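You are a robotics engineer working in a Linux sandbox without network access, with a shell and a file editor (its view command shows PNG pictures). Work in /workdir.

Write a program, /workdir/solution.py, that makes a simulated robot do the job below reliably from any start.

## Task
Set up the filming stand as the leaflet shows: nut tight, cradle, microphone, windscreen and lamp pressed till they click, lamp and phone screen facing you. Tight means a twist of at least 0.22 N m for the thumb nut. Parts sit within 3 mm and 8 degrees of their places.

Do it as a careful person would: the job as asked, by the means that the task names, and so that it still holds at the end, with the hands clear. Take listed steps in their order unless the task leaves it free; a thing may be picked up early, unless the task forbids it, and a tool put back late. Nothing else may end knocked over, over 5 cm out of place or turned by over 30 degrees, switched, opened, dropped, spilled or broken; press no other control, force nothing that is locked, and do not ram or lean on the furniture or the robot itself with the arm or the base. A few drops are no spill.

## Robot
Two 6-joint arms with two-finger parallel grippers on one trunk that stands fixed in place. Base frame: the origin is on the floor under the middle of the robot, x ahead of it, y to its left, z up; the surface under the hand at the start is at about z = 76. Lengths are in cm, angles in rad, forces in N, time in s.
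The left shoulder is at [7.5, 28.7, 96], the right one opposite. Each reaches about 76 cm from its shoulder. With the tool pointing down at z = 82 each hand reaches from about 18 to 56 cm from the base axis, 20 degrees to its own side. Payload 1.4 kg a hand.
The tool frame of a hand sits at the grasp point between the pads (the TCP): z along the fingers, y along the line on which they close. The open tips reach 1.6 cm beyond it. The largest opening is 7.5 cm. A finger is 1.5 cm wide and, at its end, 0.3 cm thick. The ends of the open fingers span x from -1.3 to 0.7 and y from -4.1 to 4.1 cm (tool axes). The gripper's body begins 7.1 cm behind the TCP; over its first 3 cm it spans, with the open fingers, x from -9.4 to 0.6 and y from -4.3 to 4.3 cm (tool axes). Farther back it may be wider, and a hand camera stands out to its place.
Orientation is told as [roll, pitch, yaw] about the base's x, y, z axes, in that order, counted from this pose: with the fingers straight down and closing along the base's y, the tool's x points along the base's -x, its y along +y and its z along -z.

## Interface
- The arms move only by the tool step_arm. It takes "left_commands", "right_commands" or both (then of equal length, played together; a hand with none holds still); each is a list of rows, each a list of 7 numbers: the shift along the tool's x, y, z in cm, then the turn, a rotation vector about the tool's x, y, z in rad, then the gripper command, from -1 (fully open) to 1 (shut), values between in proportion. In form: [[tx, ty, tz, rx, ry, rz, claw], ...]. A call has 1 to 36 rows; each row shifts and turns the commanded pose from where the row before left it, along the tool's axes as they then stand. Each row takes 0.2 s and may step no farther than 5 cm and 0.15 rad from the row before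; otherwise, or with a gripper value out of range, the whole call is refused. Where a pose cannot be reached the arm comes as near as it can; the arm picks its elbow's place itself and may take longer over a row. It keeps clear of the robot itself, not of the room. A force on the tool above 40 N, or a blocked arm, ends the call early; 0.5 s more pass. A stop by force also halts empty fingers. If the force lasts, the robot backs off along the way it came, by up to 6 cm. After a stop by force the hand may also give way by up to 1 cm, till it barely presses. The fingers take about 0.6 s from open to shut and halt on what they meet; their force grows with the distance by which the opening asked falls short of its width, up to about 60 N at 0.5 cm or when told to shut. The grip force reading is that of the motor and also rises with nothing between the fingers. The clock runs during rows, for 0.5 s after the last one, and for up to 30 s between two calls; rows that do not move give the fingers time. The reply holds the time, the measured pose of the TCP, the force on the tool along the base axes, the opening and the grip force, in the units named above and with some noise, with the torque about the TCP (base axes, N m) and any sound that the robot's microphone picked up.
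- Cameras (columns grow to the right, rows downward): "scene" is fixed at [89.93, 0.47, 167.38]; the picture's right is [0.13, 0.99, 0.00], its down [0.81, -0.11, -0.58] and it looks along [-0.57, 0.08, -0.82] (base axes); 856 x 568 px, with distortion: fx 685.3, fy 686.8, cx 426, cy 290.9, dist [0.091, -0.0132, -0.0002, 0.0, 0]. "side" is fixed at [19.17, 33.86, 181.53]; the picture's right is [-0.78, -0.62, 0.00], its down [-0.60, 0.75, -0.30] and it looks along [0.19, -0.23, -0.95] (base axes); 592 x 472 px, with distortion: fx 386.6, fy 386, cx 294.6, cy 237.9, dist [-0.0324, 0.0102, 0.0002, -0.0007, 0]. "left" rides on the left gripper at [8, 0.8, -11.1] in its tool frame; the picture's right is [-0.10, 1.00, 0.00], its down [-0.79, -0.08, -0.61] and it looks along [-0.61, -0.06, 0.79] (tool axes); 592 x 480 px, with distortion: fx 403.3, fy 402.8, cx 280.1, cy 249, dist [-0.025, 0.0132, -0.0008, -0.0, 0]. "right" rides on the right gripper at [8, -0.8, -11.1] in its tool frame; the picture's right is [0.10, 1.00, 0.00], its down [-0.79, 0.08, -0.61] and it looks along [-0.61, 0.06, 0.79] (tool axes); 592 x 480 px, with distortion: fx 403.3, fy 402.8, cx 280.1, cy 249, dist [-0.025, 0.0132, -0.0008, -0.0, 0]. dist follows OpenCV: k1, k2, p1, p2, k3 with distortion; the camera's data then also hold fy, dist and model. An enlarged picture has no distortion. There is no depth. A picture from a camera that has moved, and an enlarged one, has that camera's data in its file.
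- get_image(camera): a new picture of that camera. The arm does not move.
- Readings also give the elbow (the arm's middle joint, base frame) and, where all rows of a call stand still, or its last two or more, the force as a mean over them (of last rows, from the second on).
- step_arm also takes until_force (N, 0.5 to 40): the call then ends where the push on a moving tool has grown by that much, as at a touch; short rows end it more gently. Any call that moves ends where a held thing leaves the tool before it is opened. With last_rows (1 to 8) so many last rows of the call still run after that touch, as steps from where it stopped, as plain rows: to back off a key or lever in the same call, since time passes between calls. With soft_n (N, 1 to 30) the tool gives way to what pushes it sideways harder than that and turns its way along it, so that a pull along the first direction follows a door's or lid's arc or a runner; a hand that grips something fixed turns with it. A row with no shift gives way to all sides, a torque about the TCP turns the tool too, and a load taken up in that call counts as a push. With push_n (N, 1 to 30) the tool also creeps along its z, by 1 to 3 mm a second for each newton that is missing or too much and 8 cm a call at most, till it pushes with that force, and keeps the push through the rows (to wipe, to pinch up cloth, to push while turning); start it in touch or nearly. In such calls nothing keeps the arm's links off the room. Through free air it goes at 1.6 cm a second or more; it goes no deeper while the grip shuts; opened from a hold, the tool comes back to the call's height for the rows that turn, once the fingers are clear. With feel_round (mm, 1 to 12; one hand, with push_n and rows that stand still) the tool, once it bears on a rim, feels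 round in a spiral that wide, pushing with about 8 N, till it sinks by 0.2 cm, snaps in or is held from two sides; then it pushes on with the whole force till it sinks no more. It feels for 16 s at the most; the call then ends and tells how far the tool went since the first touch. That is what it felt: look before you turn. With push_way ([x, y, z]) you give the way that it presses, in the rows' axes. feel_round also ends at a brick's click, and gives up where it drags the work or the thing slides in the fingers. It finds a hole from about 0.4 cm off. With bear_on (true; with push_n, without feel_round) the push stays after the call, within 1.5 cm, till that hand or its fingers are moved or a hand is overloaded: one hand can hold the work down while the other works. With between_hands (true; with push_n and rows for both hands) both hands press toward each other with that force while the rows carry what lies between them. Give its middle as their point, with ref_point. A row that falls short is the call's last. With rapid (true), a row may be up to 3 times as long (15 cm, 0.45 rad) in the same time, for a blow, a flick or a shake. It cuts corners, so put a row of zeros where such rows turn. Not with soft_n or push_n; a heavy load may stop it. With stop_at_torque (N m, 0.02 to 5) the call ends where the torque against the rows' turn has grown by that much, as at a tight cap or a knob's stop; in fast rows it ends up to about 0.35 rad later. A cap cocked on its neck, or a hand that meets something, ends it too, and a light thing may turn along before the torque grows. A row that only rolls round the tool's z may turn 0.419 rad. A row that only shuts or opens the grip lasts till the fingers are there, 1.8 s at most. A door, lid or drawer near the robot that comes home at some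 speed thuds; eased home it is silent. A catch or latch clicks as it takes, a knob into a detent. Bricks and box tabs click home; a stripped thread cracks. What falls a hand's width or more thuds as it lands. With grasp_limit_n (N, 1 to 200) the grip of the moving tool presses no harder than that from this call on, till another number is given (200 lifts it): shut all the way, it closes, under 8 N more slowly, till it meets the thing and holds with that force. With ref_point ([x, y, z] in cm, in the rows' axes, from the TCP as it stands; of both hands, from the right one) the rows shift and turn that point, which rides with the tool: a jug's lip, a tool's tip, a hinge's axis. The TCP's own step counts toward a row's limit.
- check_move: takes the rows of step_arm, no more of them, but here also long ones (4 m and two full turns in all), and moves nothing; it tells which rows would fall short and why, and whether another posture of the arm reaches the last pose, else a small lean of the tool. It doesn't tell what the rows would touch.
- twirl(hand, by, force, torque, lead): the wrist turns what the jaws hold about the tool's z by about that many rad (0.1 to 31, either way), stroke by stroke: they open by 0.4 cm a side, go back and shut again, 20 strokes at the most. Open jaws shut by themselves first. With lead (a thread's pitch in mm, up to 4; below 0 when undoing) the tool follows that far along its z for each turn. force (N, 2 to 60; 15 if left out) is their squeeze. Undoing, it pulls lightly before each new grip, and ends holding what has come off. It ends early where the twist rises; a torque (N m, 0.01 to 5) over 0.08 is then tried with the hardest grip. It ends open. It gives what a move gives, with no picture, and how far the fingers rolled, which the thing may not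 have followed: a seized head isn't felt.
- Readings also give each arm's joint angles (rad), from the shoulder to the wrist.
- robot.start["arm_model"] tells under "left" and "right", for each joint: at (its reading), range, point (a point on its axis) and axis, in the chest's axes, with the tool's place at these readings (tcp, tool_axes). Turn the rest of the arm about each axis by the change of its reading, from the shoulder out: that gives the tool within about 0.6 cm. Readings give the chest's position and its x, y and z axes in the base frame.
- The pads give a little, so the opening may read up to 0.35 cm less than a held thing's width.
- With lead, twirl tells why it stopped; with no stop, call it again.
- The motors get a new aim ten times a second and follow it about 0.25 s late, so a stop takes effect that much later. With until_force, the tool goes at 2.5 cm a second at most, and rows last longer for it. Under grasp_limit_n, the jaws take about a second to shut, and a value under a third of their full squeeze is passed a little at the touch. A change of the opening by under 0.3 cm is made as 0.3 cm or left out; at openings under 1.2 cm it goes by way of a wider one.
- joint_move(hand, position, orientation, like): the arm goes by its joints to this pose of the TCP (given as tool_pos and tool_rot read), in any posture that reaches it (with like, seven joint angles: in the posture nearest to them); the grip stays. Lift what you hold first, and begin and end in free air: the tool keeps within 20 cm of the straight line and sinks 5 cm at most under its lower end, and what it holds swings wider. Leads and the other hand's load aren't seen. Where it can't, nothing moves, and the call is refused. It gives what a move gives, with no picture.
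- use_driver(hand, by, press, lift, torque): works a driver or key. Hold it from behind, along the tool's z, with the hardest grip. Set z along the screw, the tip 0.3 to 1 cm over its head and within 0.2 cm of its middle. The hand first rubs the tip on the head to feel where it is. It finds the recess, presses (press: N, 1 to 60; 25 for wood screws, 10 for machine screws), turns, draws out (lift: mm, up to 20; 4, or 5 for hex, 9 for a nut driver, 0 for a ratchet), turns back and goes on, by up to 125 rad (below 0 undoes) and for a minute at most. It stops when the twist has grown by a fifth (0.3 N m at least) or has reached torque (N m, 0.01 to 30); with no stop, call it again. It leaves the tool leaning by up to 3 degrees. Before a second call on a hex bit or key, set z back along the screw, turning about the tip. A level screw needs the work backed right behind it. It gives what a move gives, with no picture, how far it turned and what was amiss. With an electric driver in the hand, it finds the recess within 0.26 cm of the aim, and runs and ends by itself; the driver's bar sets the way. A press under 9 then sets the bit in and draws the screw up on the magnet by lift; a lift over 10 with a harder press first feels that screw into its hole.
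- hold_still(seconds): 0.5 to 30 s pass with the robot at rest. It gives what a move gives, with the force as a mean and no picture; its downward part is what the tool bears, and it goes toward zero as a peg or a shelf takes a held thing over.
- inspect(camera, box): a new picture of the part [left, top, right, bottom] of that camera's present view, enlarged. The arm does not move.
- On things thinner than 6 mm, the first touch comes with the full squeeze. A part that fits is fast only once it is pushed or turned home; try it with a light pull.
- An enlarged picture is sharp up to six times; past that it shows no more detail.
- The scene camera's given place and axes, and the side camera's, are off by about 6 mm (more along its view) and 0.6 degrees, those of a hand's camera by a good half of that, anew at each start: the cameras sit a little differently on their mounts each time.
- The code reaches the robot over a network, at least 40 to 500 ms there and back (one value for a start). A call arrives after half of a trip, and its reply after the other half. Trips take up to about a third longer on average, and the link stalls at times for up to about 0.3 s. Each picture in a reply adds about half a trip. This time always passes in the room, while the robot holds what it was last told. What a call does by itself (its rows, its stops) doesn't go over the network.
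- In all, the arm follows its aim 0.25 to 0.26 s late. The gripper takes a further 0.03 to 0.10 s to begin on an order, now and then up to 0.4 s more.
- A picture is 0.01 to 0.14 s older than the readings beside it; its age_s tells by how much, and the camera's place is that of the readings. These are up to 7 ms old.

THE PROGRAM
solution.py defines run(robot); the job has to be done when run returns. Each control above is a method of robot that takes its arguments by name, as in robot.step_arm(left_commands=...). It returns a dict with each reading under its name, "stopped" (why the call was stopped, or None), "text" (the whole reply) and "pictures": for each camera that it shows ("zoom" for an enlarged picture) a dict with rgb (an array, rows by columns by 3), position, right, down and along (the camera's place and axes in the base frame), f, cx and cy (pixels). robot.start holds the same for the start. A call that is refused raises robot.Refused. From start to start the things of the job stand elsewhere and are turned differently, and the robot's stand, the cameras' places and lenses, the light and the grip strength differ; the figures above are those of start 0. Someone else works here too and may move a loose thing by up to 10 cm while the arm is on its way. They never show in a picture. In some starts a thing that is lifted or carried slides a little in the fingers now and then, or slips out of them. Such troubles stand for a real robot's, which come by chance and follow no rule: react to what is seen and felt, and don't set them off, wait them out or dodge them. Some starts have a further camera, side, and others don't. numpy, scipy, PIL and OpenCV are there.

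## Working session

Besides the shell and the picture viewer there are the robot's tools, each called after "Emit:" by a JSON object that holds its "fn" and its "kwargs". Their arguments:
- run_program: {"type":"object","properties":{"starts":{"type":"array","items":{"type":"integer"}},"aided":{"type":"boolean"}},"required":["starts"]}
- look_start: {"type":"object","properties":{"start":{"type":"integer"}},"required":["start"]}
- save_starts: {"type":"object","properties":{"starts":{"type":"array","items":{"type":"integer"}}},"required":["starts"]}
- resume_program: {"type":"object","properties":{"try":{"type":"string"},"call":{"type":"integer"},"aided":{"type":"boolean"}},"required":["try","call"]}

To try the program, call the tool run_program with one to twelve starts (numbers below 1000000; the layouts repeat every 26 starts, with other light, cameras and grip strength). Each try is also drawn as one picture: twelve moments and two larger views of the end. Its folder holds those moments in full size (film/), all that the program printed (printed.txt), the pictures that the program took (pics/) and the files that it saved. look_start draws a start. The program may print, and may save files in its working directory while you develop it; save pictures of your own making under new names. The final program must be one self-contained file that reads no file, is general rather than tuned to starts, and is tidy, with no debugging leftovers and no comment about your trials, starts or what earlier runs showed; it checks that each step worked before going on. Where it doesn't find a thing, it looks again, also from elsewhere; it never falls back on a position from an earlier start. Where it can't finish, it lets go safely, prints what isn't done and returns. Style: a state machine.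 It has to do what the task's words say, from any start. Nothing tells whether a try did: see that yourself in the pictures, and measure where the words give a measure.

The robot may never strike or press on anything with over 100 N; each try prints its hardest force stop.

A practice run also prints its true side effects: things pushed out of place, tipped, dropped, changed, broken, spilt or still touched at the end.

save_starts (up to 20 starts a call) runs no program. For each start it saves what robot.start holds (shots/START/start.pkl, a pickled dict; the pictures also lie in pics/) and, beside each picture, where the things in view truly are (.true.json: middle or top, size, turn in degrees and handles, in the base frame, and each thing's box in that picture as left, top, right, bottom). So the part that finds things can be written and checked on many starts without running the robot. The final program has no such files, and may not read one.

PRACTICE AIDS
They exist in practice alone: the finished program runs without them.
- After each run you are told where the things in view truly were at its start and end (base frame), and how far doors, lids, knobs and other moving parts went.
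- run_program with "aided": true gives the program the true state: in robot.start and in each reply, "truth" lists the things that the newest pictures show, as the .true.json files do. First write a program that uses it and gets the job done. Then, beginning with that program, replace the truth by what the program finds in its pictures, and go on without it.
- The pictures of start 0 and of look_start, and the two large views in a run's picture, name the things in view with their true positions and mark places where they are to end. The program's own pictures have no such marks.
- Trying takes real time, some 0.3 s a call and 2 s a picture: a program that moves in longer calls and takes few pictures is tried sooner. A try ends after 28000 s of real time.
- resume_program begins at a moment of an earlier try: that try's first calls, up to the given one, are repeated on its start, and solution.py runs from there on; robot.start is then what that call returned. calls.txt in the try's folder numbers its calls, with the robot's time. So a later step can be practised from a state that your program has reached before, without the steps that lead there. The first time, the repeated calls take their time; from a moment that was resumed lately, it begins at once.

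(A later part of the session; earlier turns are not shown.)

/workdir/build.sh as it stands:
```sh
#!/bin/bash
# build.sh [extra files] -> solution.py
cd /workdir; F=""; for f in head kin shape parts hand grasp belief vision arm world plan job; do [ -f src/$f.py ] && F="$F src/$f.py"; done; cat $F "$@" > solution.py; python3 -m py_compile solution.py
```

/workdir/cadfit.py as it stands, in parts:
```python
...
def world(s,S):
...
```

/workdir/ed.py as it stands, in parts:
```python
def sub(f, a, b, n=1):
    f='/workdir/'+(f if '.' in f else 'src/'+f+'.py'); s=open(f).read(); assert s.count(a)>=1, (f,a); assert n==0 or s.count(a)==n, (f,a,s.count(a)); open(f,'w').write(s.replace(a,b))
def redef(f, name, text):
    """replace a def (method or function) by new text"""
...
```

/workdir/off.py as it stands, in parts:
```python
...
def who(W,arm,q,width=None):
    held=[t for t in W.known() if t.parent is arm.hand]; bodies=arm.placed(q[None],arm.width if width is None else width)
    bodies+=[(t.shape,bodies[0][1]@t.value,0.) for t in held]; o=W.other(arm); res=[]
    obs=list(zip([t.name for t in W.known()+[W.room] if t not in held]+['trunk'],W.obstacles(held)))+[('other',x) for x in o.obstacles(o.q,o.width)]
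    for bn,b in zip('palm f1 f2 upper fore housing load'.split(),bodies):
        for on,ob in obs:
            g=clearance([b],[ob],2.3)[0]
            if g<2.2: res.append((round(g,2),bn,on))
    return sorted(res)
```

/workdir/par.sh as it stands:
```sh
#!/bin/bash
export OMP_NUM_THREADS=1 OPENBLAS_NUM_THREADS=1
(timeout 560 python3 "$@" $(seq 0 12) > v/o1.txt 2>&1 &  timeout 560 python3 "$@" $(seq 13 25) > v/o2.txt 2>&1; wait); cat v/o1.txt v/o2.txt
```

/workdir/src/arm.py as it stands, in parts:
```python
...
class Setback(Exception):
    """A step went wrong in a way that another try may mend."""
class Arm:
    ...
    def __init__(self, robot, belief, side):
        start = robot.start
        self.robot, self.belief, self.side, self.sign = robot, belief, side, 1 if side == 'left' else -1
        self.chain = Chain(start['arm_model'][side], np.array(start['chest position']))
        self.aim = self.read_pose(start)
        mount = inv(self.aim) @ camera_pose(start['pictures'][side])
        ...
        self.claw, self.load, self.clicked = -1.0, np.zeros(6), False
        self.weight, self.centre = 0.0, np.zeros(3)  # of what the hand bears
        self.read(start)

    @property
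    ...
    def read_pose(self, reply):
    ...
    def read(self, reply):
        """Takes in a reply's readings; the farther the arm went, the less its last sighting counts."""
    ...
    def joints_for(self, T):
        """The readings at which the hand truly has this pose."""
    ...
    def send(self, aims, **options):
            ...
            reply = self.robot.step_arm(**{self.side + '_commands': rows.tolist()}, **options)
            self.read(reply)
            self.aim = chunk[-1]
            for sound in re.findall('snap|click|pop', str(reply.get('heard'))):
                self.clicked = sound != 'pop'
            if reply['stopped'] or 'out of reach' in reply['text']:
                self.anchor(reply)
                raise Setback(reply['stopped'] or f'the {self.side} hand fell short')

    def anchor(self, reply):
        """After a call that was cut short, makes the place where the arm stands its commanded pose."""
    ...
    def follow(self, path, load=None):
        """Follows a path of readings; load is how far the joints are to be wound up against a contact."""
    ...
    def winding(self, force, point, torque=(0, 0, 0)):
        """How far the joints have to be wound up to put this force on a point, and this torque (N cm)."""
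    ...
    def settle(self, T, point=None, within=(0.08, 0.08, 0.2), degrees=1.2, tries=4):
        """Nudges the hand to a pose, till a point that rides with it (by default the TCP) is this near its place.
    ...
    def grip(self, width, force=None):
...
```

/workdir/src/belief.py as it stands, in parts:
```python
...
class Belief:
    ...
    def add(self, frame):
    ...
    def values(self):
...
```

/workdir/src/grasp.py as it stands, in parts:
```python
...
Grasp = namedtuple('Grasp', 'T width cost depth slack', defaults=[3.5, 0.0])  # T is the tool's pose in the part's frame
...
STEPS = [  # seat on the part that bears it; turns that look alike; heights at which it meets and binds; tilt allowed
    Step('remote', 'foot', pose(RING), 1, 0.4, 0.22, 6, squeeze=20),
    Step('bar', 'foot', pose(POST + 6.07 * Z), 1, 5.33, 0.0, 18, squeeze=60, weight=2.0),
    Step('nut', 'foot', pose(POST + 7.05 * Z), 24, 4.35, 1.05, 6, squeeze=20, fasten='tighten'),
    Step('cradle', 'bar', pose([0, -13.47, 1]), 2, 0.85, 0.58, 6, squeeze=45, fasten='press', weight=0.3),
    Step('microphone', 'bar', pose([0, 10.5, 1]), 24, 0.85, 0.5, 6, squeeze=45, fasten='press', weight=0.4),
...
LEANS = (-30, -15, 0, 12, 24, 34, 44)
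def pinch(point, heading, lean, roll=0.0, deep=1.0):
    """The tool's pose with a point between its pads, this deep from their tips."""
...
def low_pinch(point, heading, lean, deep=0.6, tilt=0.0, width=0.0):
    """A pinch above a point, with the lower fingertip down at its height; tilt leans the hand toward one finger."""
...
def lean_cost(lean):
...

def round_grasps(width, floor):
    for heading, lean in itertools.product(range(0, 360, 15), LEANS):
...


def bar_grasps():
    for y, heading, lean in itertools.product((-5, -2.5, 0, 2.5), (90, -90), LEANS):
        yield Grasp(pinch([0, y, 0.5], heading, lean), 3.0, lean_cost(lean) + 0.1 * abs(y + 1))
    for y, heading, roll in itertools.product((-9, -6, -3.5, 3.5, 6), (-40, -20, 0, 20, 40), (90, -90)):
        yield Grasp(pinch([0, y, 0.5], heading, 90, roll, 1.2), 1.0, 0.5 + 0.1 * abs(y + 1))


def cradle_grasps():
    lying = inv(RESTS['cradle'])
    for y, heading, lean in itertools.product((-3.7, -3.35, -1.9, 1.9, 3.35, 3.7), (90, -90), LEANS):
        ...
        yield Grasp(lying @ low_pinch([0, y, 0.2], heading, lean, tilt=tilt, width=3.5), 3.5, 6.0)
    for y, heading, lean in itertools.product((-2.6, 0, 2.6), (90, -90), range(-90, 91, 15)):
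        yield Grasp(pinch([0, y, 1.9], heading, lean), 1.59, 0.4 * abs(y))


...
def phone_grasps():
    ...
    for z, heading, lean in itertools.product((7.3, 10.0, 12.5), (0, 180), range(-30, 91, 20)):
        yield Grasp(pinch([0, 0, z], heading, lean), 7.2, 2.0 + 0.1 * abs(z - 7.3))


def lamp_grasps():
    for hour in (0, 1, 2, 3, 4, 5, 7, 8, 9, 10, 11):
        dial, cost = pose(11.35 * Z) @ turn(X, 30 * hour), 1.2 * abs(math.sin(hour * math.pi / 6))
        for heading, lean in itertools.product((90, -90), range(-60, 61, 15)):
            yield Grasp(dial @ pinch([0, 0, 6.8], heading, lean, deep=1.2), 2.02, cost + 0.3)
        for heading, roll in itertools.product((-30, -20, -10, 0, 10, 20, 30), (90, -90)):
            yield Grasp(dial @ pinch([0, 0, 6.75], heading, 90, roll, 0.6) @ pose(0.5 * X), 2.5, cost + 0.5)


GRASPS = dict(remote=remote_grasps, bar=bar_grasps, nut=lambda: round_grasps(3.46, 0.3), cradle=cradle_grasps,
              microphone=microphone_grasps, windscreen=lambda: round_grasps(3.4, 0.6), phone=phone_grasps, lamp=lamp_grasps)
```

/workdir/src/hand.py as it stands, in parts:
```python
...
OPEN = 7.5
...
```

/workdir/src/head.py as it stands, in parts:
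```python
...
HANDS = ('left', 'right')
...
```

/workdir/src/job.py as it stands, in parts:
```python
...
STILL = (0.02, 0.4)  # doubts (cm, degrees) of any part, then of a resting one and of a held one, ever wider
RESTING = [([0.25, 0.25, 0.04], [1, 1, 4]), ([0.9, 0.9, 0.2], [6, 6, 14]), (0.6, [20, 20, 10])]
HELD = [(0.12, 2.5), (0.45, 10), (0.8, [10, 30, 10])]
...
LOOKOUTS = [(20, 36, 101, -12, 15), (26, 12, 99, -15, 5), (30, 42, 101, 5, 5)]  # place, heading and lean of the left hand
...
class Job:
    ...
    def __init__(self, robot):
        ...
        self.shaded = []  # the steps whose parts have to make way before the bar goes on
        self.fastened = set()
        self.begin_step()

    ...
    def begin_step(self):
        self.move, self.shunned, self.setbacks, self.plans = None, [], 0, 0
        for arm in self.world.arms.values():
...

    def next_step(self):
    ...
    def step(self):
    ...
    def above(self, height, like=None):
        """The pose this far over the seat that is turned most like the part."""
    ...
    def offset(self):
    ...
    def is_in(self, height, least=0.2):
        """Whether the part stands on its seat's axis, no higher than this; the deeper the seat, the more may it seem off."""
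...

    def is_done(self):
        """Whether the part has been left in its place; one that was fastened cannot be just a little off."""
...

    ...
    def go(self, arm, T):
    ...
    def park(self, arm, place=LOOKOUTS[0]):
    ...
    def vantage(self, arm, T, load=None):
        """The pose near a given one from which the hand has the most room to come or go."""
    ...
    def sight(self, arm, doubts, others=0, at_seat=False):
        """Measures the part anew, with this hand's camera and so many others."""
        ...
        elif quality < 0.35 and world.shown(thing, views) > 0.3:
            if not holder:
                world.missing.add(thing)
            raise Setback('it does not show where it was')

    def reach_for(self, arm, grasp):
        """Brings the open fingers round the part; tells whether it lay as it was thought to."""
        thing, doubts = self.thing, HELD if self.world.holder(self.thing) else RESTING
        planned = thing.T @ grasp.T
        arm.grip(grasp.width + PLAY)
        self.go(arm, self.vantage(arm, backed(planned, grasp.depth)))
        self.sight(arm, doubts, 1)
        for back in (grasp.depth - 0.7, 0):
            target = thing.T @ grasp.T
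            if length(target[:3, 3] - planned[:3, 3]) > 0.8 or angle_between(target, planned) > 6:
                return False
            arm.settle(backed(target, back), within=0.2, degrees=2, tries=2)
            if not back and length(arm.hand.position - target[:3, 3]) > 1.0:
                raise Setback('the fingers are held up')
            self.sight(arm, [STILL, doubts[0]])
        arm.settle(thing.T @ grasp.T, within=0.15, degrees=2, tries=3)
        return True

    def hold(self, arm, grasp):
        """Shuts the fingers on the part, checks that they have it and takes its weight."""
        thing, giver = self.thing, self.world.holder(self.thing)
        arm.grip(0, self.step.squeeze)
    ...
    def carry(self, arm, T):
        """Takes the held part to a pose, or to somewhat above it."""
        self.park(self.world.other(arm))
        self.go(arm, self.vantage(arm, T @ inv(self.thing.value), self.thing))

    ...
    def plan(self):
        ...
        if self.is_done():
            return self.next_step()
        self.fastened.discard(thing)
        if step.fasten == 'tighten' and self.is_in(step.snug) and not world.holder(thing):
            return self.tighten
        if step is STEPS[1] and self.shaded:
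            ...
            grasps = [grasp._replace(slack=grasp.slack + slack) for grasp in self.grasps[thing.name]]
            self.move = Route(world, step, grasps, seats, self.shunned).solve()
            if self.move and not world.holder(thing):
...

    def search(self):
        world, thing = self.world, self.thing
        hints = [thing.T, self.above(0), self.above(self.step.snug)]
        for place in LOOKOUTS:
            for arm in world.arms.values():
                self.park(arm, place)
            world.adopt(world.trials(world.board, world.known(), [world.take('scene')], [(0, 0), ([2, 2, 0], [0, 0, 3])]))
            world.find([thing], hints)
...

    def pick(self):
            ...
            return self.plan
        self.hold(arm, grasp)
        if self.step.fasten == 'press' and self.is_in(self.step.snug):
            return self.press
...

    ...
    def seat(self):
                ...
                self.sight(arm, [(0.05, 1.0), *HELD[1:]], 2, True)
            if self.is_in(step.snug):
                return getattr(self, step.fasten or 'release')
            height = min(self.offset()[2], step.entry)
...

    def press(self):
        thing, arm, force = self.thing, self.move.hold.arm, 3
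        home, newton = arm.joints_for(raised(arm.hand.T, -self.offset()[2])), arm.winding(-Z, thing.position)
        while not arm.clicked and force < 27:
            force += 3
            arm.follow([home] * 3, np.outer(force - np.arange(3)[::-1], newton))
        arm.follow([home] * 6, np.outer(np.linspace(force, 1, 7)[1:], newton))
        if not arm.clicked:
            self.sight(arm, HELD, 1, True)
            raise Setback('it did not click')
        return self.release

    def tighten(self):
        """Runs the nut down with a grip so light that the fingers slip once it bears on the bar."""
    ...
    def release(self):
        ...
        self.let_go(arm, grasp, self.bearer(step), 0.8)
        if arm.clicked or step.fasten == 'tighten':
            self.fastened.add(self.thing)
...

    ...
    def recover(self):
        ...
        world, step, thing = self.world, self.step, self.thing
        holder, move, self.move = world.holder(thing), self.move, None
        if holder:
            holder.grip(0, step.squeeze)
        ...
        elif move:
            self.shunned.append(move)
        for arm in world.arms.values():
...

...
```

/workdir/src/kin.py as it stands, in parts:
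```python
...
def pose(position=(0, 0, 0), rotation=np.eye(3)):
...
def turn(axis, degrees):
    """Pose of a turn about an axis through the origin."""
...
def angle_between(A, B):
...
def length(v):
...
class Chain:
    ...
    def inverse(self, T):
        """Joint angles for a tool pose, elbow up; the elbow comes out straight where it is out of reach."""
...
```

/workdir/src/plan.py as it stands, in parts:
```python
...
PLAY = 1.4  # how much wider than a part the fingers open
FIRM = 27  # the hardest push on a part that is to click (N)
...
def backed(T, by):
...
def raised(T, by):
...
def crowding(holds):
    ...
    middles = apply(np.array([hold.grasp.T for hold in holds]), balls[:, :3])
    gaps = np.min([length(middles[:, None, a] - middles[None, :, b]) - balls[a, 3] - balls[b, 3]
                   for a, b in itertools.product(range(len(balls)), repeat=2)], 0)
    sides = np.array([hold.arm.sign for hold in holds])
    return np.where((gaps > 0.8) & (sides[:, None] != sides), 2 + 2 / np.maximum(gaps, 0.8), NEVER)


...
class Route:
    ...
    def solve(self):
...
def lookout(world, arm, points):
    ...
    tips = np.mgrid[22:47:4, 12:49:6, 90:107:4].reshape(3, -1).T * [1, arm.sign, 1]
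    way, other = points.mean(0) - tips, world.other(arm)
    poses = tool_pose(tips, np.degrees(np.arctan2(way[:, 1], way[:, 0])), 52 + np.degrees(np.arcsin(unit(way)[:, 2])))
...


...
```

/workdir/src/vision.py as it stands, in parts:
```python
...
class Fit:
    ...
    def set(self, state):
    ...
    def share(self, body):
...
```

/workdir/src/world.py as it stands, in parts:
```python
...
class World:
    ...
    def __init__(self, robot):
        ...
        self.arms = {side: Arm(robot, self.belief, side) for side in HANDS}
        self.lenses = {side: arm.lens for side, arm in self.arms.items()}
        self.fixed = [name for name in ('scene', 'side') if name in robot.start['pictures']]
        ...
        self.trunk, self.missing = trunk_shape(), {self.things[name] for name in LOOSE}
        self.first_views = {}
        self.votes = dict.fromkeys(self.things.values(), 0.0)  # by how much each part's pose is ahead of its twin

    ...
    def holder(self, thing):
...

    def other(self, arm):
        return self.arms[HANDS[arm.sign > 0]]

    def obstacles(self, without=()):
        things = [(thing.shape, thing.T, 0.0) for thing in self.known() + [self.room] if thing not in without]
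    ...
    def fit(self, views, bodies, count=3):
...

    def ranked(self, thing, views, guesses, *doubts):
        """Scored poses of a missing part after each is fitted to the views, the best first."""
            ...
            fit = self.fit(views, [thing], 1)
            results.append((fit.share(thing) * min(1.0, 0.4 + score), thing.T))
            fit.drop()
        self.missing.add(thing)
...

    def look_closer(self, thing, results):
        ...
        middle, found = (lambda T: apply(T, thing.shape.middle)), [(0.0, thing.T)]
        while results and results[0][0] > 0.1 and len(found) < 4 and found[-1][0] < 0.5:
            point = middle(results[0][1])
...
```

```bash
cd /workdir && for f in runs/03[123]*/log.txt; do awk -v f=$f '/route/{r=$2" "$3" "$4" "$5; n=split($0,a," "); r=r" "a[n-3]" "a[n-2]} /^== /{p=($3=="lamp"&&$4=="press"); k=0} p&&/push rows 3/{k++; l=$0} p&&/heard: snap/{sub(/.*F/,"",l); sub(/M.*off/,"",l); print substr(f,6,12), r, "|", (k+1)*3, l}' $f; done; cat > v/e3.py <<'EOF'
import sys; sys.path.insert(0, '/workdir')
from ed import *
sub('grasp', "1.2 * abs(math.sin(hour * math.pi / 6))", "5.5 * math.sin(hour * math.pi / 6) ** 2")
sub('grasp', "2.02, cost + 0.3)", "2.02, min(2 * cost, 5.5) + 0.3)")
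sub('grasp', "itertools.product((-30, -20, -10, 0, 10, 20, 30), (90, -90))", "itertools.product(range(-50, 51, 10), (90, -90))")
sub('grasp', "2.5, cost + 0.5)", "2.5, cost + 0.5 + (heading / 60) ** 2)")
EOF
python3 v/e3.py; ./build.sh; export OMP_NUM_THREADS=1 OPENBLAS_NUM_THREADS=1; (python3 t6.py lamp 0 1 3 4 5 6 7 & python3 t6.py lamp 8 10 11 15 18 19; wait)
```

```text
031_start1/l L2.5[-1.6 -3.5 17.1] [47.9 h-15 l79 | 18  [ 2.7 -1.4 12.3]  [-5.5  2.  -6.7]
031_start12/ L2.5[-1.5 -3.9 16.8] [48.5 h-14 l80 | 18  [ 1.1 -0.1 14.2]  [-5.9  2.  -6.9]
031_start14/ L2.5[-1.5 -3.8 16.9] [58. h-15 l79 | 18  [ 0.  -0.5 13. ]  [-5.1  0.6 -8.5]
031_start15/ L2.5[-1.8 -3.4 17.1] [52.7 h-17 l81 | 15  [-0.9 -0.4 11. ]  [-5.2  2.7 -7.5]
031_start16/ L2.5[-1.8 -3.5 17.1] [53.1 h-17 l81 | 15  [ 0.4 -1.3 11.8]  [-5.7  3.6 -7.6]
031_start19/ R2.5[-1.6 0.4 18. ] h17 l91 | 12  [0.7 1.6 7.6]  [-3.4 -2.7 -5.2]
031_start21/ L2.5[-1.5 -3.9 16.8] [56.9 h-14 l79 | 18  [ 3.2 -1.  10.5]  [-6.6  0.4 -9.5]
031_start24/ R2.5[-1.2 0.4 18.1] [ h15 l89 | 9  [ 0.6 -0.2  5.1]  [ 0.  -2.4 -2.4]
031_start9/l L2.5[-1.3 -3.9 16.8] [52. h-13 l80 | 12  [ 1.2 -0.9  8.4]  [-6.3  0.6 -3.8]
032_start17/ L2.5[-1.6 -3.7 16.9] [ h-17 l80 | 18  [ 0.4  0.2 13.7]  [-5.8  1.1 -6.6]
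032_start6/l R2.5[-0.6 -0.8 18. ] h30 l91 | 12  [-0.3  0.3  7.6]  [-3.  -1.7 -5.2]
032_start7/l L2.5[-1.5 -3.7 17. ] h-15 l81 | 18  [ 2.3 -0.2 13.2]  [-3.6  3.9 -6.1]
032_start9/l L2.5[-1.3 -3.8 16.9] [ h-15 l80 | 15  [ 1.2 -0.7  9.6]  [-4.7  2.4 -6.8]
033_start18/ R2.5[-1.4 0.5 18. ] h15 l90 | 9  [-3.2 -1.7  9.9]  [-3.5 -2.7 -4.3]
033_start22/ R2.5[-1.4 0.5 18. ] h16 l89 | 12  [-4.  -3.3 13.7]  [-4.9 -2.3 -6.2]
033_start23/ R2.5[-0.7 -0.9 18. ] h32 l91 | 15  [ 1.9  0.4 12.4]  [-2.3 -3.3 -5.5]
033_start25/ L2.5[-1.5 -5.9 14.6] [44.3 h-11 l74 | 15  [ 3.5 -0.2  9.6]  [-4.   1.3 -3.6]
033_start29/ R2.5[-1.3 0.4 18. ] h16 l90 | 9  [-3.7 -1.8  9.2]  [ 1.  -4.1 -3. ]
033_start30/ L2.5[-1.5 -3.6 17. ] h-17 l80 | 9  [-0.8 -0.2  8. ]  [-1.1  2.8 -2.7]
033_start35/ L2.5[-1.6 -3.5 17.1] [52.2 h-13 l79 | 21  [ 4.  -2.2 13.4]  [-10.2  -0.5 -13. ]
033_start35/ L2.0[ 0.1 0.8 18.7] h-76 l56 | 12  [-0.9 -0.2  8.6]  [-0.9  3.5 -3.7]
033_start43/ L2.5[-1.5 -3.7 17. ] h-16 l79 | 15  [ 1.4 -0.6 13.5]  [-5.   3.6 -5.7]
033_start45/ R2.5[-1.3 0.5 18. ] h17 l89 | 12  [ 0.2 -0.9  8.1]  [-3.4 -0.7 -5.2]
8 [42. 15.] |lam 4 L2.5[-1, 4, 17](h17 l80>h17 l80)33N
0 [42. 10.] |lam 4 L2.5[-1, 4, 17](h9 l85>h9 l85)30N
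10 [52.  0.] |lam 3 L2.5[-1, 0, 18](h10 l90>h10 l90)38N
1 [42.  5.] |lam 5 L2.5[-1, 4, 17](h9 l85>h9 l85)32N
11 [52.  5.] |lam 3 L2.5[-1, 0, 18](h10 l90>h10 l90)35N
3 [42.  0.] |lam 5 L2.5[-1, 4, 17](h9 l85>h9 l85)34N
15 [47.  0.] |lam 4 L2.5[-1, 4, 17](h9 l85>h9 l85)32N
4 [47. 10.] |lam 4 L2.5[-1, 4, 17](h17 l80>h17 l80)34N
18 [37.  0.] |lam 4 R2.5[-1, -1, 18](h30 l90>h30 l90)24N
5 [37. 15.] |lam 5 L2.5[-1, 4, 17](h9 l85>h9 l85)29N
19 [47. -5.] |lam 4 L2.5[-1, 0, 18](h10 l90>h10 l90)45N
6 [42. -5.] |lam 4 R2.5[-1, -1, 18](h20 l90>h20 l90)24N
7 [47.  5.] |lam 4 L2.5[-1, 4, 17](h17 l80>h17 l80)36N
```

```bash
cd /workdir && ls runs/033_start20/ov | tail -12; python3 mont.py v/m.png 3 0.75 $(ls runs/033_start20/ov/008*); cat src/vision.py | sed -n '/^class Fit/,$p'
```

```text
0055_right.jpg
0061_right.jpg
0065_right.jpg
0065_scene.jpg
0068_right.jpg
0070_right.jpg
0085_left.jpg
0085_right.jpg
0085_scene.jpg
0085_side.jpg
0087_scene.jpg
0087_side.jpg
class Fit:
    """Changes the belief, within its doubts, till the things' edges lie on those in the views."""

    def __init__(self, belief, views, bodies, others=()):
        self.belief, self.home, self.others = belief, belief.values(), others
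        self.pairs = [(v, b) for v in views for b in bodies if len(Outline(v, b, others, 9.0, -15)) > 2]
        doubts, ways = np.linalg.eigh(belief.covariance)
        root = ways * np.sqrt(np.maximum(doubts, 0))
        twists = [(b.jacobian() - v.camera.jacobian()) @ root for v, b in self.pairs]
        _, sizes, ways = np.linalg.svd(np.vstack([np.zeros((1, len(root))), *twists]), full_matrices=False)
        ways = ways[:max(1, (sizes > 1e-6).sum())].T
        self.root, self.twists = root @ ways, {pair: t @ ways for pair, t in zip(self.pairs, twists)}
        self.state = np.zeros(ways.shape[1])
        self.quality, self.shares, self.evidence = 0.0, {}, {}

    def set(self, state):
        self.state = state
        self.belief.set(self.home, self.root @ state)

    def outlines(self, spacing, border=4):
        made = (Outline(view, body, self.others, spacing, border) for view, body in self.pairs)
        return [o.place() for o in made if len(o) > 1]

    def guesses(self, count):
        """Likely states from a random search that narrows step by step."""
        rng, parts, outlines = np.random.default_rng(0), [], self.outlines(7.0, -15)
        for o in outlines:
            pick = np.flatnonzero(rng.random(len(o)) < max(320 / sum(map(len, outlines)), 25 / len(o)))
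            direction = np.round(np.arctan2(o.normal[:, 1], o.normal[:, 0]) * 8 / math.pi).astype(int)
            group = o.kind * 16 + direction % np.where(o.kind, 16, 8)
            parts.append((o.view, o.uv[pick], o.motion[pick] @ self.twists[o.view, o.body], group[pick], o.weight[pick]))
        if not parts:
            return []
        rows = np.vstack([part[2].reshape(-1, len(self.state)) for part in parts])
        spread, ways = np.linalg.eigh(rows.T @ rows / len(rows))
        spread = np.sqrt(np.maximum(spread, 1e-9))
        if spread.max() < 1.5:
            return []
        spread, ways = spread[spread > 0.8], ways[:, spread > 0.8]
        states = np.vstack([0 * spread, 1.2 * rng.standard_normal((2500, len(spread)))])
        for slack in [s for s in SLACKS if s < max(0.7 * spread.max(), 5)]:
            scores = np.zeros(len(states))
            for view, uv, jacobian, groups, weight in parts:
                moved = (uv[..., None] + jacobian @ ways @ states.T + 0.5) / (slack // 2)
                for g in np.unique(groups):
                    image, k = view.response(g // 16, g % 16)[slack], groups == g
                    u, v = moved[k, 0].astype(int), moved[k, 1].astype(int)
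                    inside = (u >= 0) & (v >= 0) & (u < image.shape[1]) & (v < image.shape[0])
                    scores += weight[k] @ np.where(inside, image[v * inside, u * inside], 50) / 255
            scores = scores / sum(part[4].sum() for part in parts) - 0.006 * (states ** 2).sum(1)
            order = np.argsort(-scores)[:400]
            pixels, free, kept = states[order] * spread, np.ones(len(order), bool), []
            while free.any() and len(kept) < 24:
                kept.append(np.argmax(free))
                free &= length(pixels - pixels[kept[-1]]) > max(0.5 * slack, 2.5)
            best = states[order[kept]]
            jitter = rng.standard_normal((60, *best.shape)) * np.minimum(0.4 * slack / spread, 0.6)
            states = np.vstack([best, *(best + jitter * rng.uniform(0.3, 1.2, (60, 1, 1)))])
        return list(best[:count] @ ways.T)

    def refine(self, tolerances, spacing):
        """Robust least squares from the present state; gives the share of the edges that is borne out."""
        self.quality, self.shares = 0.0, {}
        for tolerance in tolerances:
            outlines = [o.candidates(int(2 * tolerance + 2)) for o in self.outlines(spacing)]
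            for _ in range(3):
                information, pull, self.evidence = np.eye(len(self.state)), -self.state, {}
                for o in outlines:
                    (gaps, trust), twists = o.misfit(tolerance), self.twists[o.view, o.body]
                    rows = np.einsum('ni,nij->nj', o.normal, o.motion)
                    weighted = rows.T * trust * o.weight * spacing / 7 / (EDGE_NOISE * tolerance) ** 2
                    self.evidence[o] = weighted @ rows
                    information, pull = information + twists.T @ self.evidence[o] @ twists, pull + twists.T @ weighted @ gaps
                self.set(self.state + np.linalg.solve(information, pull))
                outlines = [o.place() for o in outlines]
        for o in outlines:
            self.shares[o.body] = self.shares.get(o.body, 0) + np.array([o.misfit(1.8)[1] @ o.weight, o.weight.sum()])
        got, of = sum(self.shares.values(), np.zeros(2))
        self.quality = got / (of + 4)
        return self.quality

    def solve(self, count=3):
        """Searches, refines the best guesses and keeps the one that the views bear out best."""
        results = []
        for guess in [self.state, *self.guesses(count)]:
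            self.set(guess)
            results.append((self.refine((3.5, 2.0, 1.3), 12.0) - 0.003 * self.state @ self.state, self.state))
        self.set(max(results, key=lambda r: r[0])[1])
        self.refine((1.6, 1.0), 6.0)
        return self

    def share(self, body):
        got, of = self.shares.get(body, (0, 0))
        return got / (of + 4)

    def support(self, body):
        """How many more of a thing's edge points are borne out than would be by chance."""
        got, of = self.shares.get(body, (0, 0))
        return got - 0.3 * of

    def keep(self):
        """Lessens the belief's doubts by what the views told; no view of a thing is trusted beyond its model."""
        information = np.eye(len(self.state))
        for o, evidence in self.evidence.items():
            flaws, twists = adjoint(pose(apply(o.body.T, o.points.mean(0)))) * MODEL_FLAWS, self.twists[o.view, o.body]
            information += twists.T @ np.linalg.solve(np.eye(6) + evidence @ flaws @ flaws.T, evidence) @ twists
        self.belief.covariance -= self.root @ (np.eye(len(self.state)) - np.linalg.inv(information)) @ self.root.T

    def drop(self):
        self.belief.set(self.home)
```

View /workdir/v/m.png

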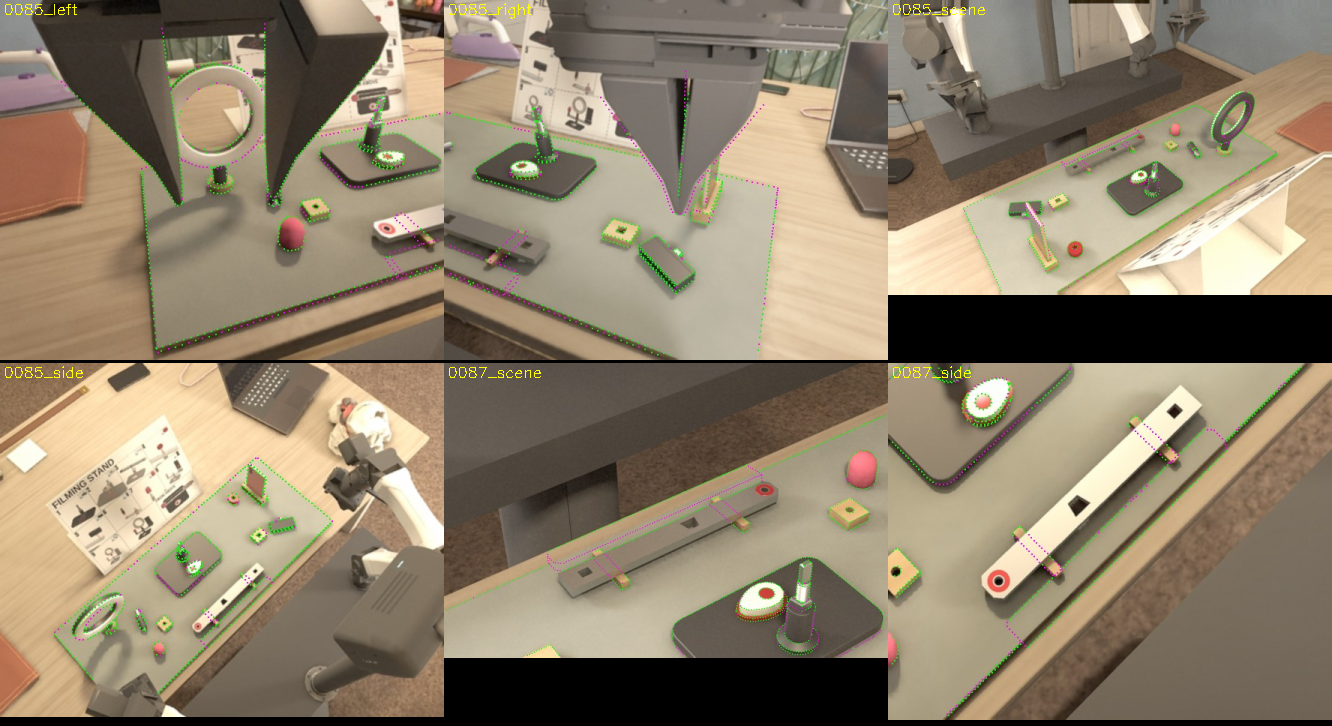

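```bash
cd /workdir && cat > v/e4.py <<'EOF'
import sys; sys.path.insert(0, '/workdir')
from ed import *
# both arms are read and anchored
sub('arm', """        self.weight, self.centre = 0.0, np.zeros(3)  # of what the hand bears
""", """        self.weight, self.centre = 0.0, np.zeros(3)  # of what the hand bears
        self.partner = None
""")
sub('arm', """            self.read(reply)
            self.aim = chunk[-1]
""", """            self.read(reply)
            if length(self.partner.chain.inverse(self.partner.read_pose(reply)) - self.partner.q) > 0.005:
                self.partner.read(reply)
            self.aim = chunk[-1]
""")
sub('arm', """                self.anchor(reply)
""", """                self.partner.anchor(reply)
                self.anchor(reply)
""")
sub('world', """        self.lenses = {side: arm.lens""", """        self.arms['right'].partner, self.arms['left'].partner = self.arms.values()
        self.lenses = {side: arm.lens""")
sub('world', """    def other(self, arm):
        return self.arms[HANDS[arm.sign > 0]]

""", "")
sub('plan', "world.other(arm)", "arm.partner", 0)
sub('job', "self.world.other(arm)", "arm.partner", 0)
sub('job', "world.other(arm)", "arm.partner", 0)
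sub('off.py', "W.other(arm)", "arm.partner")
sub('plan', """    gaps = np.min([length(middles[:, None, a] - middles[None, :, b]) - balls[a, 3] - balls[b, 3]
                   for a, b in itertools.product(range(len(balls)), repeat=2)], 0)
""", """    gaps = functools.reduce(np.minimum, (length(middles[:, None, a] - middles[None, :, b]) - balls[a, 3] - balls[b, 3]
                                         for a, b in itertools.product(range(len(balls)), repeat=2)))
""")
# pressing
redef('job', 'press', '''    def press(self):
        thing, arm, force = self.thing, self.move.hold.arm, 3
        home, newton = arm.joints_for(raised(arm.hand.T, -self.offset()[2])), arm.winding(-Z, thing.position)
        most = min(FIRM, arm.MOST_WOUND / np.abs(newton).max())
        while not arm.clicked and force < most:
            force = min(force + 3, most)
            arm.follow([home] * 3, np.outer(force - np.arange(3)[::-1], newton))
        arm.follow([home] * 6, np.outer(np.linspace(force, 1, 7)[1:], newton))
        if not arm.clicked:
            self.sight(arm, HELD, 1, True)
            raise Setback('it did not click')
        return self.release
''')
sub('job', """            if self.is_in(step.snug):
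                return getattr""", """            if self.is_in(step.snug) or self.has_clicked():
                return getattr""")
sub('job', """    def is_done(self):""", '''    def has_clicked(self):
        """Whether the part was heard to click while it was at its seat."""
        return self.step.fasten == 'press' and any(arm.clicked for arm in self.world.arms.values()) and length(self.offset()) < 3

    def is_done(self):''')
sub('job', """        if arm.clicked or step.fasten == 'tighten':""", """        if self.has_clicked() or step.fasten == 'tighten':""")
sub('job', """        holder, move, self.move = world.holder(thing), self.move, None
""", """        holder, move = world.holder(thing), self.move
        if self.has_clicked():
            self.fastened.add(thing)
            if holder and move:
                return self.release
        self.move = None
""")
# shunned holds outlast a fresh start; places where the part has lain are searched too
sub('job', "        self.fastened = set()\n", "        self.fastened, self.shunned = set(), {step.part: [] for step in STEPS}\n")
sub('job', "self.move, self.shunned, self.setbacks, self.plans = None, [], 0, 0", "self.move, self.picked_at, self.setbacks, self.plans = None, [], 0, 0")
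sub('job', "seats, self.shunned).solve()", "seats, self.shunned[step.part]).solve()")
sub('job', "self.shunned.append(move)", "self.shunned[step.part].append(move)")
sub('job', """        self.hold(arm, grasp)
        if self.step.fasten""", """        self.picked_at = [self.thing.T]
        self.hold(arm, grasp)
        if self.step.fasten""")
sub('job', """            return self.next_step()
        raise Setback('no hold takes it to its place')""", """            return self.next_step()
        if not world.holder(thing):
            world.distrust(thing)
        raise Setback('no hold takes it to its place')""")
sub('job', """            if not holder:
                world.missing.add(thing)
""", """            if not holder:
                world.distrust(thing)
""")
sub('job', """self.above(self.step.snug)]
        for place in LOOKOUTS:
            for arm in world.arms.values():
                self.park(arm, place)
""", """self.above(self.step.snug), *self.picked_at]
        for place in np.roll(LOOKOUTS, -len(world.distrusted[thing]), 0):
            for arm in world.arms.values():
                self.park(arm, place)
                arm.grip(OPEN)
""")
sub('world', "        self.first_views = {}\n", "        self.first_views, self.distrusted = {}, {thing: [] for thing in self.things.values()}\n")
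sub('world', """    def ranked(self""", '''    def distrust(self, thing):
        """Takes a thing to be missing, and less likely to be found in the same pose."""
        self.missing.add(thing)
        self.distrusted[thing].append(thing.T)

    def ranked(self''')
sub('world', """            results.append((fit.share(thing) * min(1.0, 0.4 + score), thing.T))
""", """            again = any(length(T[:3, 3] - thing.position) < 1.5 and angle_between(T, thing.T) < 25 for T in self.distrusted[thing])
            results.append((fit.share(thing) * min(1.0, 0.4 + score) * (0.8 if again else 1), thing.T))
""")
sub('world', "found[-1][0] < 0.5:", "max(score for score, _ in found) < min(0.7, 2.2 * results[0][0]):")
# reaching with little play
redef('job', 'reach_for', '''    def reach_for(self, arm, grasp):
        """Brings the open fingers round the part; tells whether it lay as it was thought to."""
        thing, doubts = self.thing, HELD if self.world.holder(self.thing) else RESTING
        planned, narrow = thing.T @ grasp.T, grasp.width + PLAY > OPEN
        within = 0.07 / np.maximum(np.abs(planned[:3, 1]), 0.35) if narrow else 0.2
        arm.grip(grasp.width + PLAY)
        self.go(arm, self.vantage(arm, backed(planned, grasp.depth)))
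        self.sight(arm, doubts, 1)
        for back in (grasp.depth - 0.7, 0):
            target = thing.T @ grasp.T
            if length(target[:3, 3] - planned[:3, 3]) > 0.8 or angle_between(target, planned) > 6:
                return False
            if narrow and not back:
                arm.settle(backed(target, grasp.depth - 1.0), within=within, degrees=2)
            arm.settle(backed(target, back), within=0.2, degrees=2, tries=2)
            if not back and length(arm.hand.position - (thing.T @ grasp.T)[:3, 3]) > 1.0:
                raise Setback('the fingers are held up')
            self.sight(arm, [STILL, doubts[0]])
        arm.settle(thing.T @ grasp.T, within=0.15, degrees=2, tries=3)
        return True
''')
# grasps for parts that have tumbled
redef('grasp', 'round_grasps', '''def round_grasps(width, floor, middle):
    for heading, lean in itertools.product(range(0, 360, 15), LEANS):
        yield Grasp(low_pinch([0, 0, floor], heading, lean, 0.7), width, lean_cost(lean))
    for heading, lean, side in itertools.product((0, 180), range(55, 131, 15), (1, -1)):
        yield Grasp(pinch([0, 0, middle], heading, side * lean, deep=0.7), width, 4.0)
''')
sub('grasp', "round_grasps(3.46, 0.3)", "round_grasps(3.46, 0.3, 0.9)")
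sub('grasp', "round_grasps(3.4, 0.6)", "round_grasps(3.4, 0.6, 1.5)")
redef('grasp', 'bar_grasps', '''def bar_grasps():
    for y, heading, lean in itertools.product((-5, -2.5, 0, 2.5), (90, -90), LEANS):
        low, cost = low_pinch([0, y, 0.2], heading, lean), lean_cost(lean) + 0.1 * abs(y + 1)
        yield Grasp(pinch([0, y, 0.5], heading, lean), 3.0, cost)
        yield Grasp(low, 3.0, cost + 3)
        yield Grasp(pose(Z) @ turn(Y, 180) @ low, 3.0, cost + 5)
    for y, heading, roll in itertools.product((-9, -6, -3.5, 3.5, 6), (-40, -20, 0, 20, 40, 160, 180, 200), (90, -90)):
        yield Grasp(pinch([0, y, 0.5], heading, 90, roll, 1.2), 1.0, 0.5 + 0.1 * abs(y + 1) + 3 * (heading > 90))
''')
sub('grasp', """(90, -90), range(-90, 91, 15)):
        yield Grasp(pinch([0, y, 1.9], heading, lean), 1.59, 0.4 * abs(y))""", """(90, -90), range(-165, 181, 15)):
        yield Grasp(pinch([0, y, 1.9], heading, lean), 1.59, 0.4 * abs(y) + 5 * (abs(lean) > 90))""")
sub('grasp', """7.2, 2.0 + 0.1 * abs(z - 7.3))
""", """7.2, 2.0 + 0.1 * abs(z - 7.3))
    for z, side, heading, lean in itertools.product((5.0, 7.3, 9.6), (90, -90), (0, 180), LEANS):
        yield Grasp(pose(z * Z) @ turn(Y, side) @ low_pinch([0, 0, -0.22], heading, lean), 7.2, 4.0 + lean_cost(lean) + 0.1 * abs(z - 7.3))
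""")
sub('grasp', """            yield Grasp(dial @ pinch([0, 0, 6.75], heading, 90, roll, 0.6) @ pose(0.5 * X), 2.5, cost + 0.5 + (heading / 60) ** 2)
""", """            front = dial @ pinch([0, 0, 6.75], heading, 90, roll, 0.6) @ pose(0.5 * X)
            yield Grasp(front, 2.5, cost + 0.5 + (heading / 60) ** 2)
            if heading in (-20, 0, 20):
                yield Grasp(turn(Z, 180) @ front, 2.5, 6.0)
""")
EOF
python3 v/e4.py; ./build.sh; ./par.sh t6.py all; cat t19.py
```

```text
0 [42. 10.] |rem 6 R_L |bar 1 L |nut 1 R |cra 8 R_L53N |mic 6 L33N |win 1 L100N |pho 3 R |lam 4 L30N
1 [42.  5.] |rem 2 R |bar 1 L |nut 1 R |cra 9 R_L58N 4s |mic 8 L_R29N |win 1 L99N |pho 3 R |lam 5 L32N
2 [42. 10.] |rem 2 R |bar 1 L |nut 2 R |cra 8 R_L53N |mic 2 L44N |win 1 L100N |pho 3 R |lam 4 L30N
3 [42.  0.] |rem 6 R_L |bar 1 R |nut 1 R |cra 8 R_L64N |mic 7 L30N |win 1 L96N |pho 4 R |lam 5 L34N
4 [47. 10.] |rem 2 L |bar 2 L |nut 1 L |cra 15 R_L46N |mic 8 L_L31N 3s |win 1 L90N |pho 4 R |lam 4 L34N
5 [37. 15.] |rem 7 R_L |bar 1 L |nut 1 L |cra 11 R^L95N 3s |mic 8 L_L42N 6s |win 1 L115N |pho 1 L |lam 5 L29N
6 [42. -5.] |rem 3 R |bar 1 R |nut 1 R |cra 11 R_L48N |mic 7 L30N |win 1 L91N |pho 14 R^L |lam 4 R24N
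7 [47.  5.] |rem 2 R |bar 2 L |nut 1 L |cra 9 R_L50N |mic 3 L40N |win 1 L88N |pho 15 R^L |lam 4 L36N
8 [42. 15.] |rem 6 L |bar 1 L |nut 2 R |cra 9 R_L47N |mic 3 L55N |win 1 L97N |pho 3 L |lam 4 L33N
9 [47.  5.] |rem 17 R_L |bar 2 L |nut 1 L |cra 8 R_L50N |mic 3 L33N |win 1 L88N |pho 15 R^L |lam 4 L36N
10 [52.  0.] |rem 2 R |bar 11 L^R |nut 2 R |cra 12 R_L37N |mic 3 L33N |win 2 L53N |pho 16 R^L |lam 3 L38N
11 [52.  5.] |rem 2 R |bar 11 R^L |nut 2 L |cra 9 L_L45N |mic 3 L29N |win 2 L53N |pho 17 R^L |lam 3 L35N
12 [42.  5.] |rem 13 R_L |bar 1 L |nut 1 R |cra 9 R_L58N 3s |mic 4 L31N |win 1 L99N |pho 3 R |lam 5 L32N
13 [42. 10.] |rem 2 R |bar 1 L |nut 1 L |cra 9 R_L53N |mic 3 L44N |win 1 L100N |pho 3 R |lam 4 L30N
14 [52.  0.] |rem 7 R_L |bar 11 R^L |nut 2 R |cra 11 R_L37N |mic 8 L_L31N 4s |win 2 L53N |pho 16 R^L |lam 3 L38N
15 [47.  0.] |rem 13 R_L |bar 2 R |nut 1 R |cra 10 R_L40N |mic 8 L_R33N 3s |win 1 L87N |pho 15 R^L |lam 4 L32N
16 [47. 10.] |rem 2 R |bar 2 L |nut 8 R_L 3s |cra 3 L46N |mic 7 L34N |win 1 L90N |pho 4 R |lam 4 L34N
17 [47. 10.] |rem 6 R_L |bar 2 L SLACK |nut 1001  4s |cra 8 R_L46N |mic 8 L_L31N 5s |win 1 L87N |pho 4 R |lam 4 L33N
18 [37.  0.] |rem 7 R_R |bar 1 R |nut 1 R |cra 10 R^L48N 4s |mic 7 L31N |win 1 L106N |pho 3 R |lam 4 R24N
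19 [47. -5.] |rem 3 R |bar 2 R |nut 1 R |cra 12 L^R91N 4s |mic 8 L_R51N 5s |win 2 L56N |pho 16 R^L |lam 4 L45N
20 [42.  0.] |rem 2 L |bar 1 R |nut 1 R |cra 8 R_L64N |mic 8 L_R28N 3s |win 1 L96N |pho 4 R |lam 5 L34N
21 [52.  5.] |rem 6 R_L |bar 11 L^R |nut 2 R |cra 9 R_L45N |mic 4 L37N |win 2 L53N |pho 17 R^L |lam 3 L35N
22 [42. -5.] |rem 2 R |bar 1 R |nut 1 R |cra 10 R_L48N |mic 7 L30N |win 1 L91N |pho 14 R^L |lam 4 R24N
23 [42. -5.] |rem 6 R_L |bar 1 R |nut 1 R |cra 11 R_L47N |mic 3 L29N |win 1 L91N |pho 14 R^L |lam 4 R24N
24 [37.  0.] |rem 4 R |bar 1 R |nut 1 R |cra 10 R^L48N 4s |mic 13 L_R29N 6s |win 1 L106N |pho 3 R |lam 5 R24N
25 [37. 15.] |rem 2 R |bar 1 L |nut 1 L |cra 10 L^R92N 5s |mic 4 L35N |win 1 L115N |pho 1 L |lam 5 L29N
exec(open('off.py').read())
for s in map(int,sys.argv[1:]):
    r=Replay(f'shots/{s}',s); job=Job(r); W=job.world; W.job=job; pictures=r.start['pictures']; P=true_poses(s)
    W.take=lambda name,*a: View(pictures[name], W.lenses[name].camera)
    W.find_board([W.take(name) for name in W.fixed + list(HANDS)]); CFG['overlays']=False; dump=lambda *a:0; out=lambda *a:0; t0=time.time()
    F=W.find([W.things[n] for n in LOOSE])
    print(s,{n[:3]:(round(float(F[W.things[n]][0][0]),2),round(float(length(apply(inv(W.board.T)@W.things[n].T,W.things[n].shape.middle)-apply(inv(P['board'])@P[n],W.things[n].shape.middle))),1),int(np.degrees(np.arccos(min(1,abs(W.things[n].T[2,2]) if n!='cradle' else abs(W.things[n].T[2,0])))))) for n in LOOSE},'%.0fs'%(time.time()-t0),flush=True)
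for a in W.arms.values(): print([round(float(a.chain.margin(a.joints_for(tool_pose([x,y*a.sign,z],h*a.sign,l)))),2) for x,y,z,h,l in LOOKOUTS])
```

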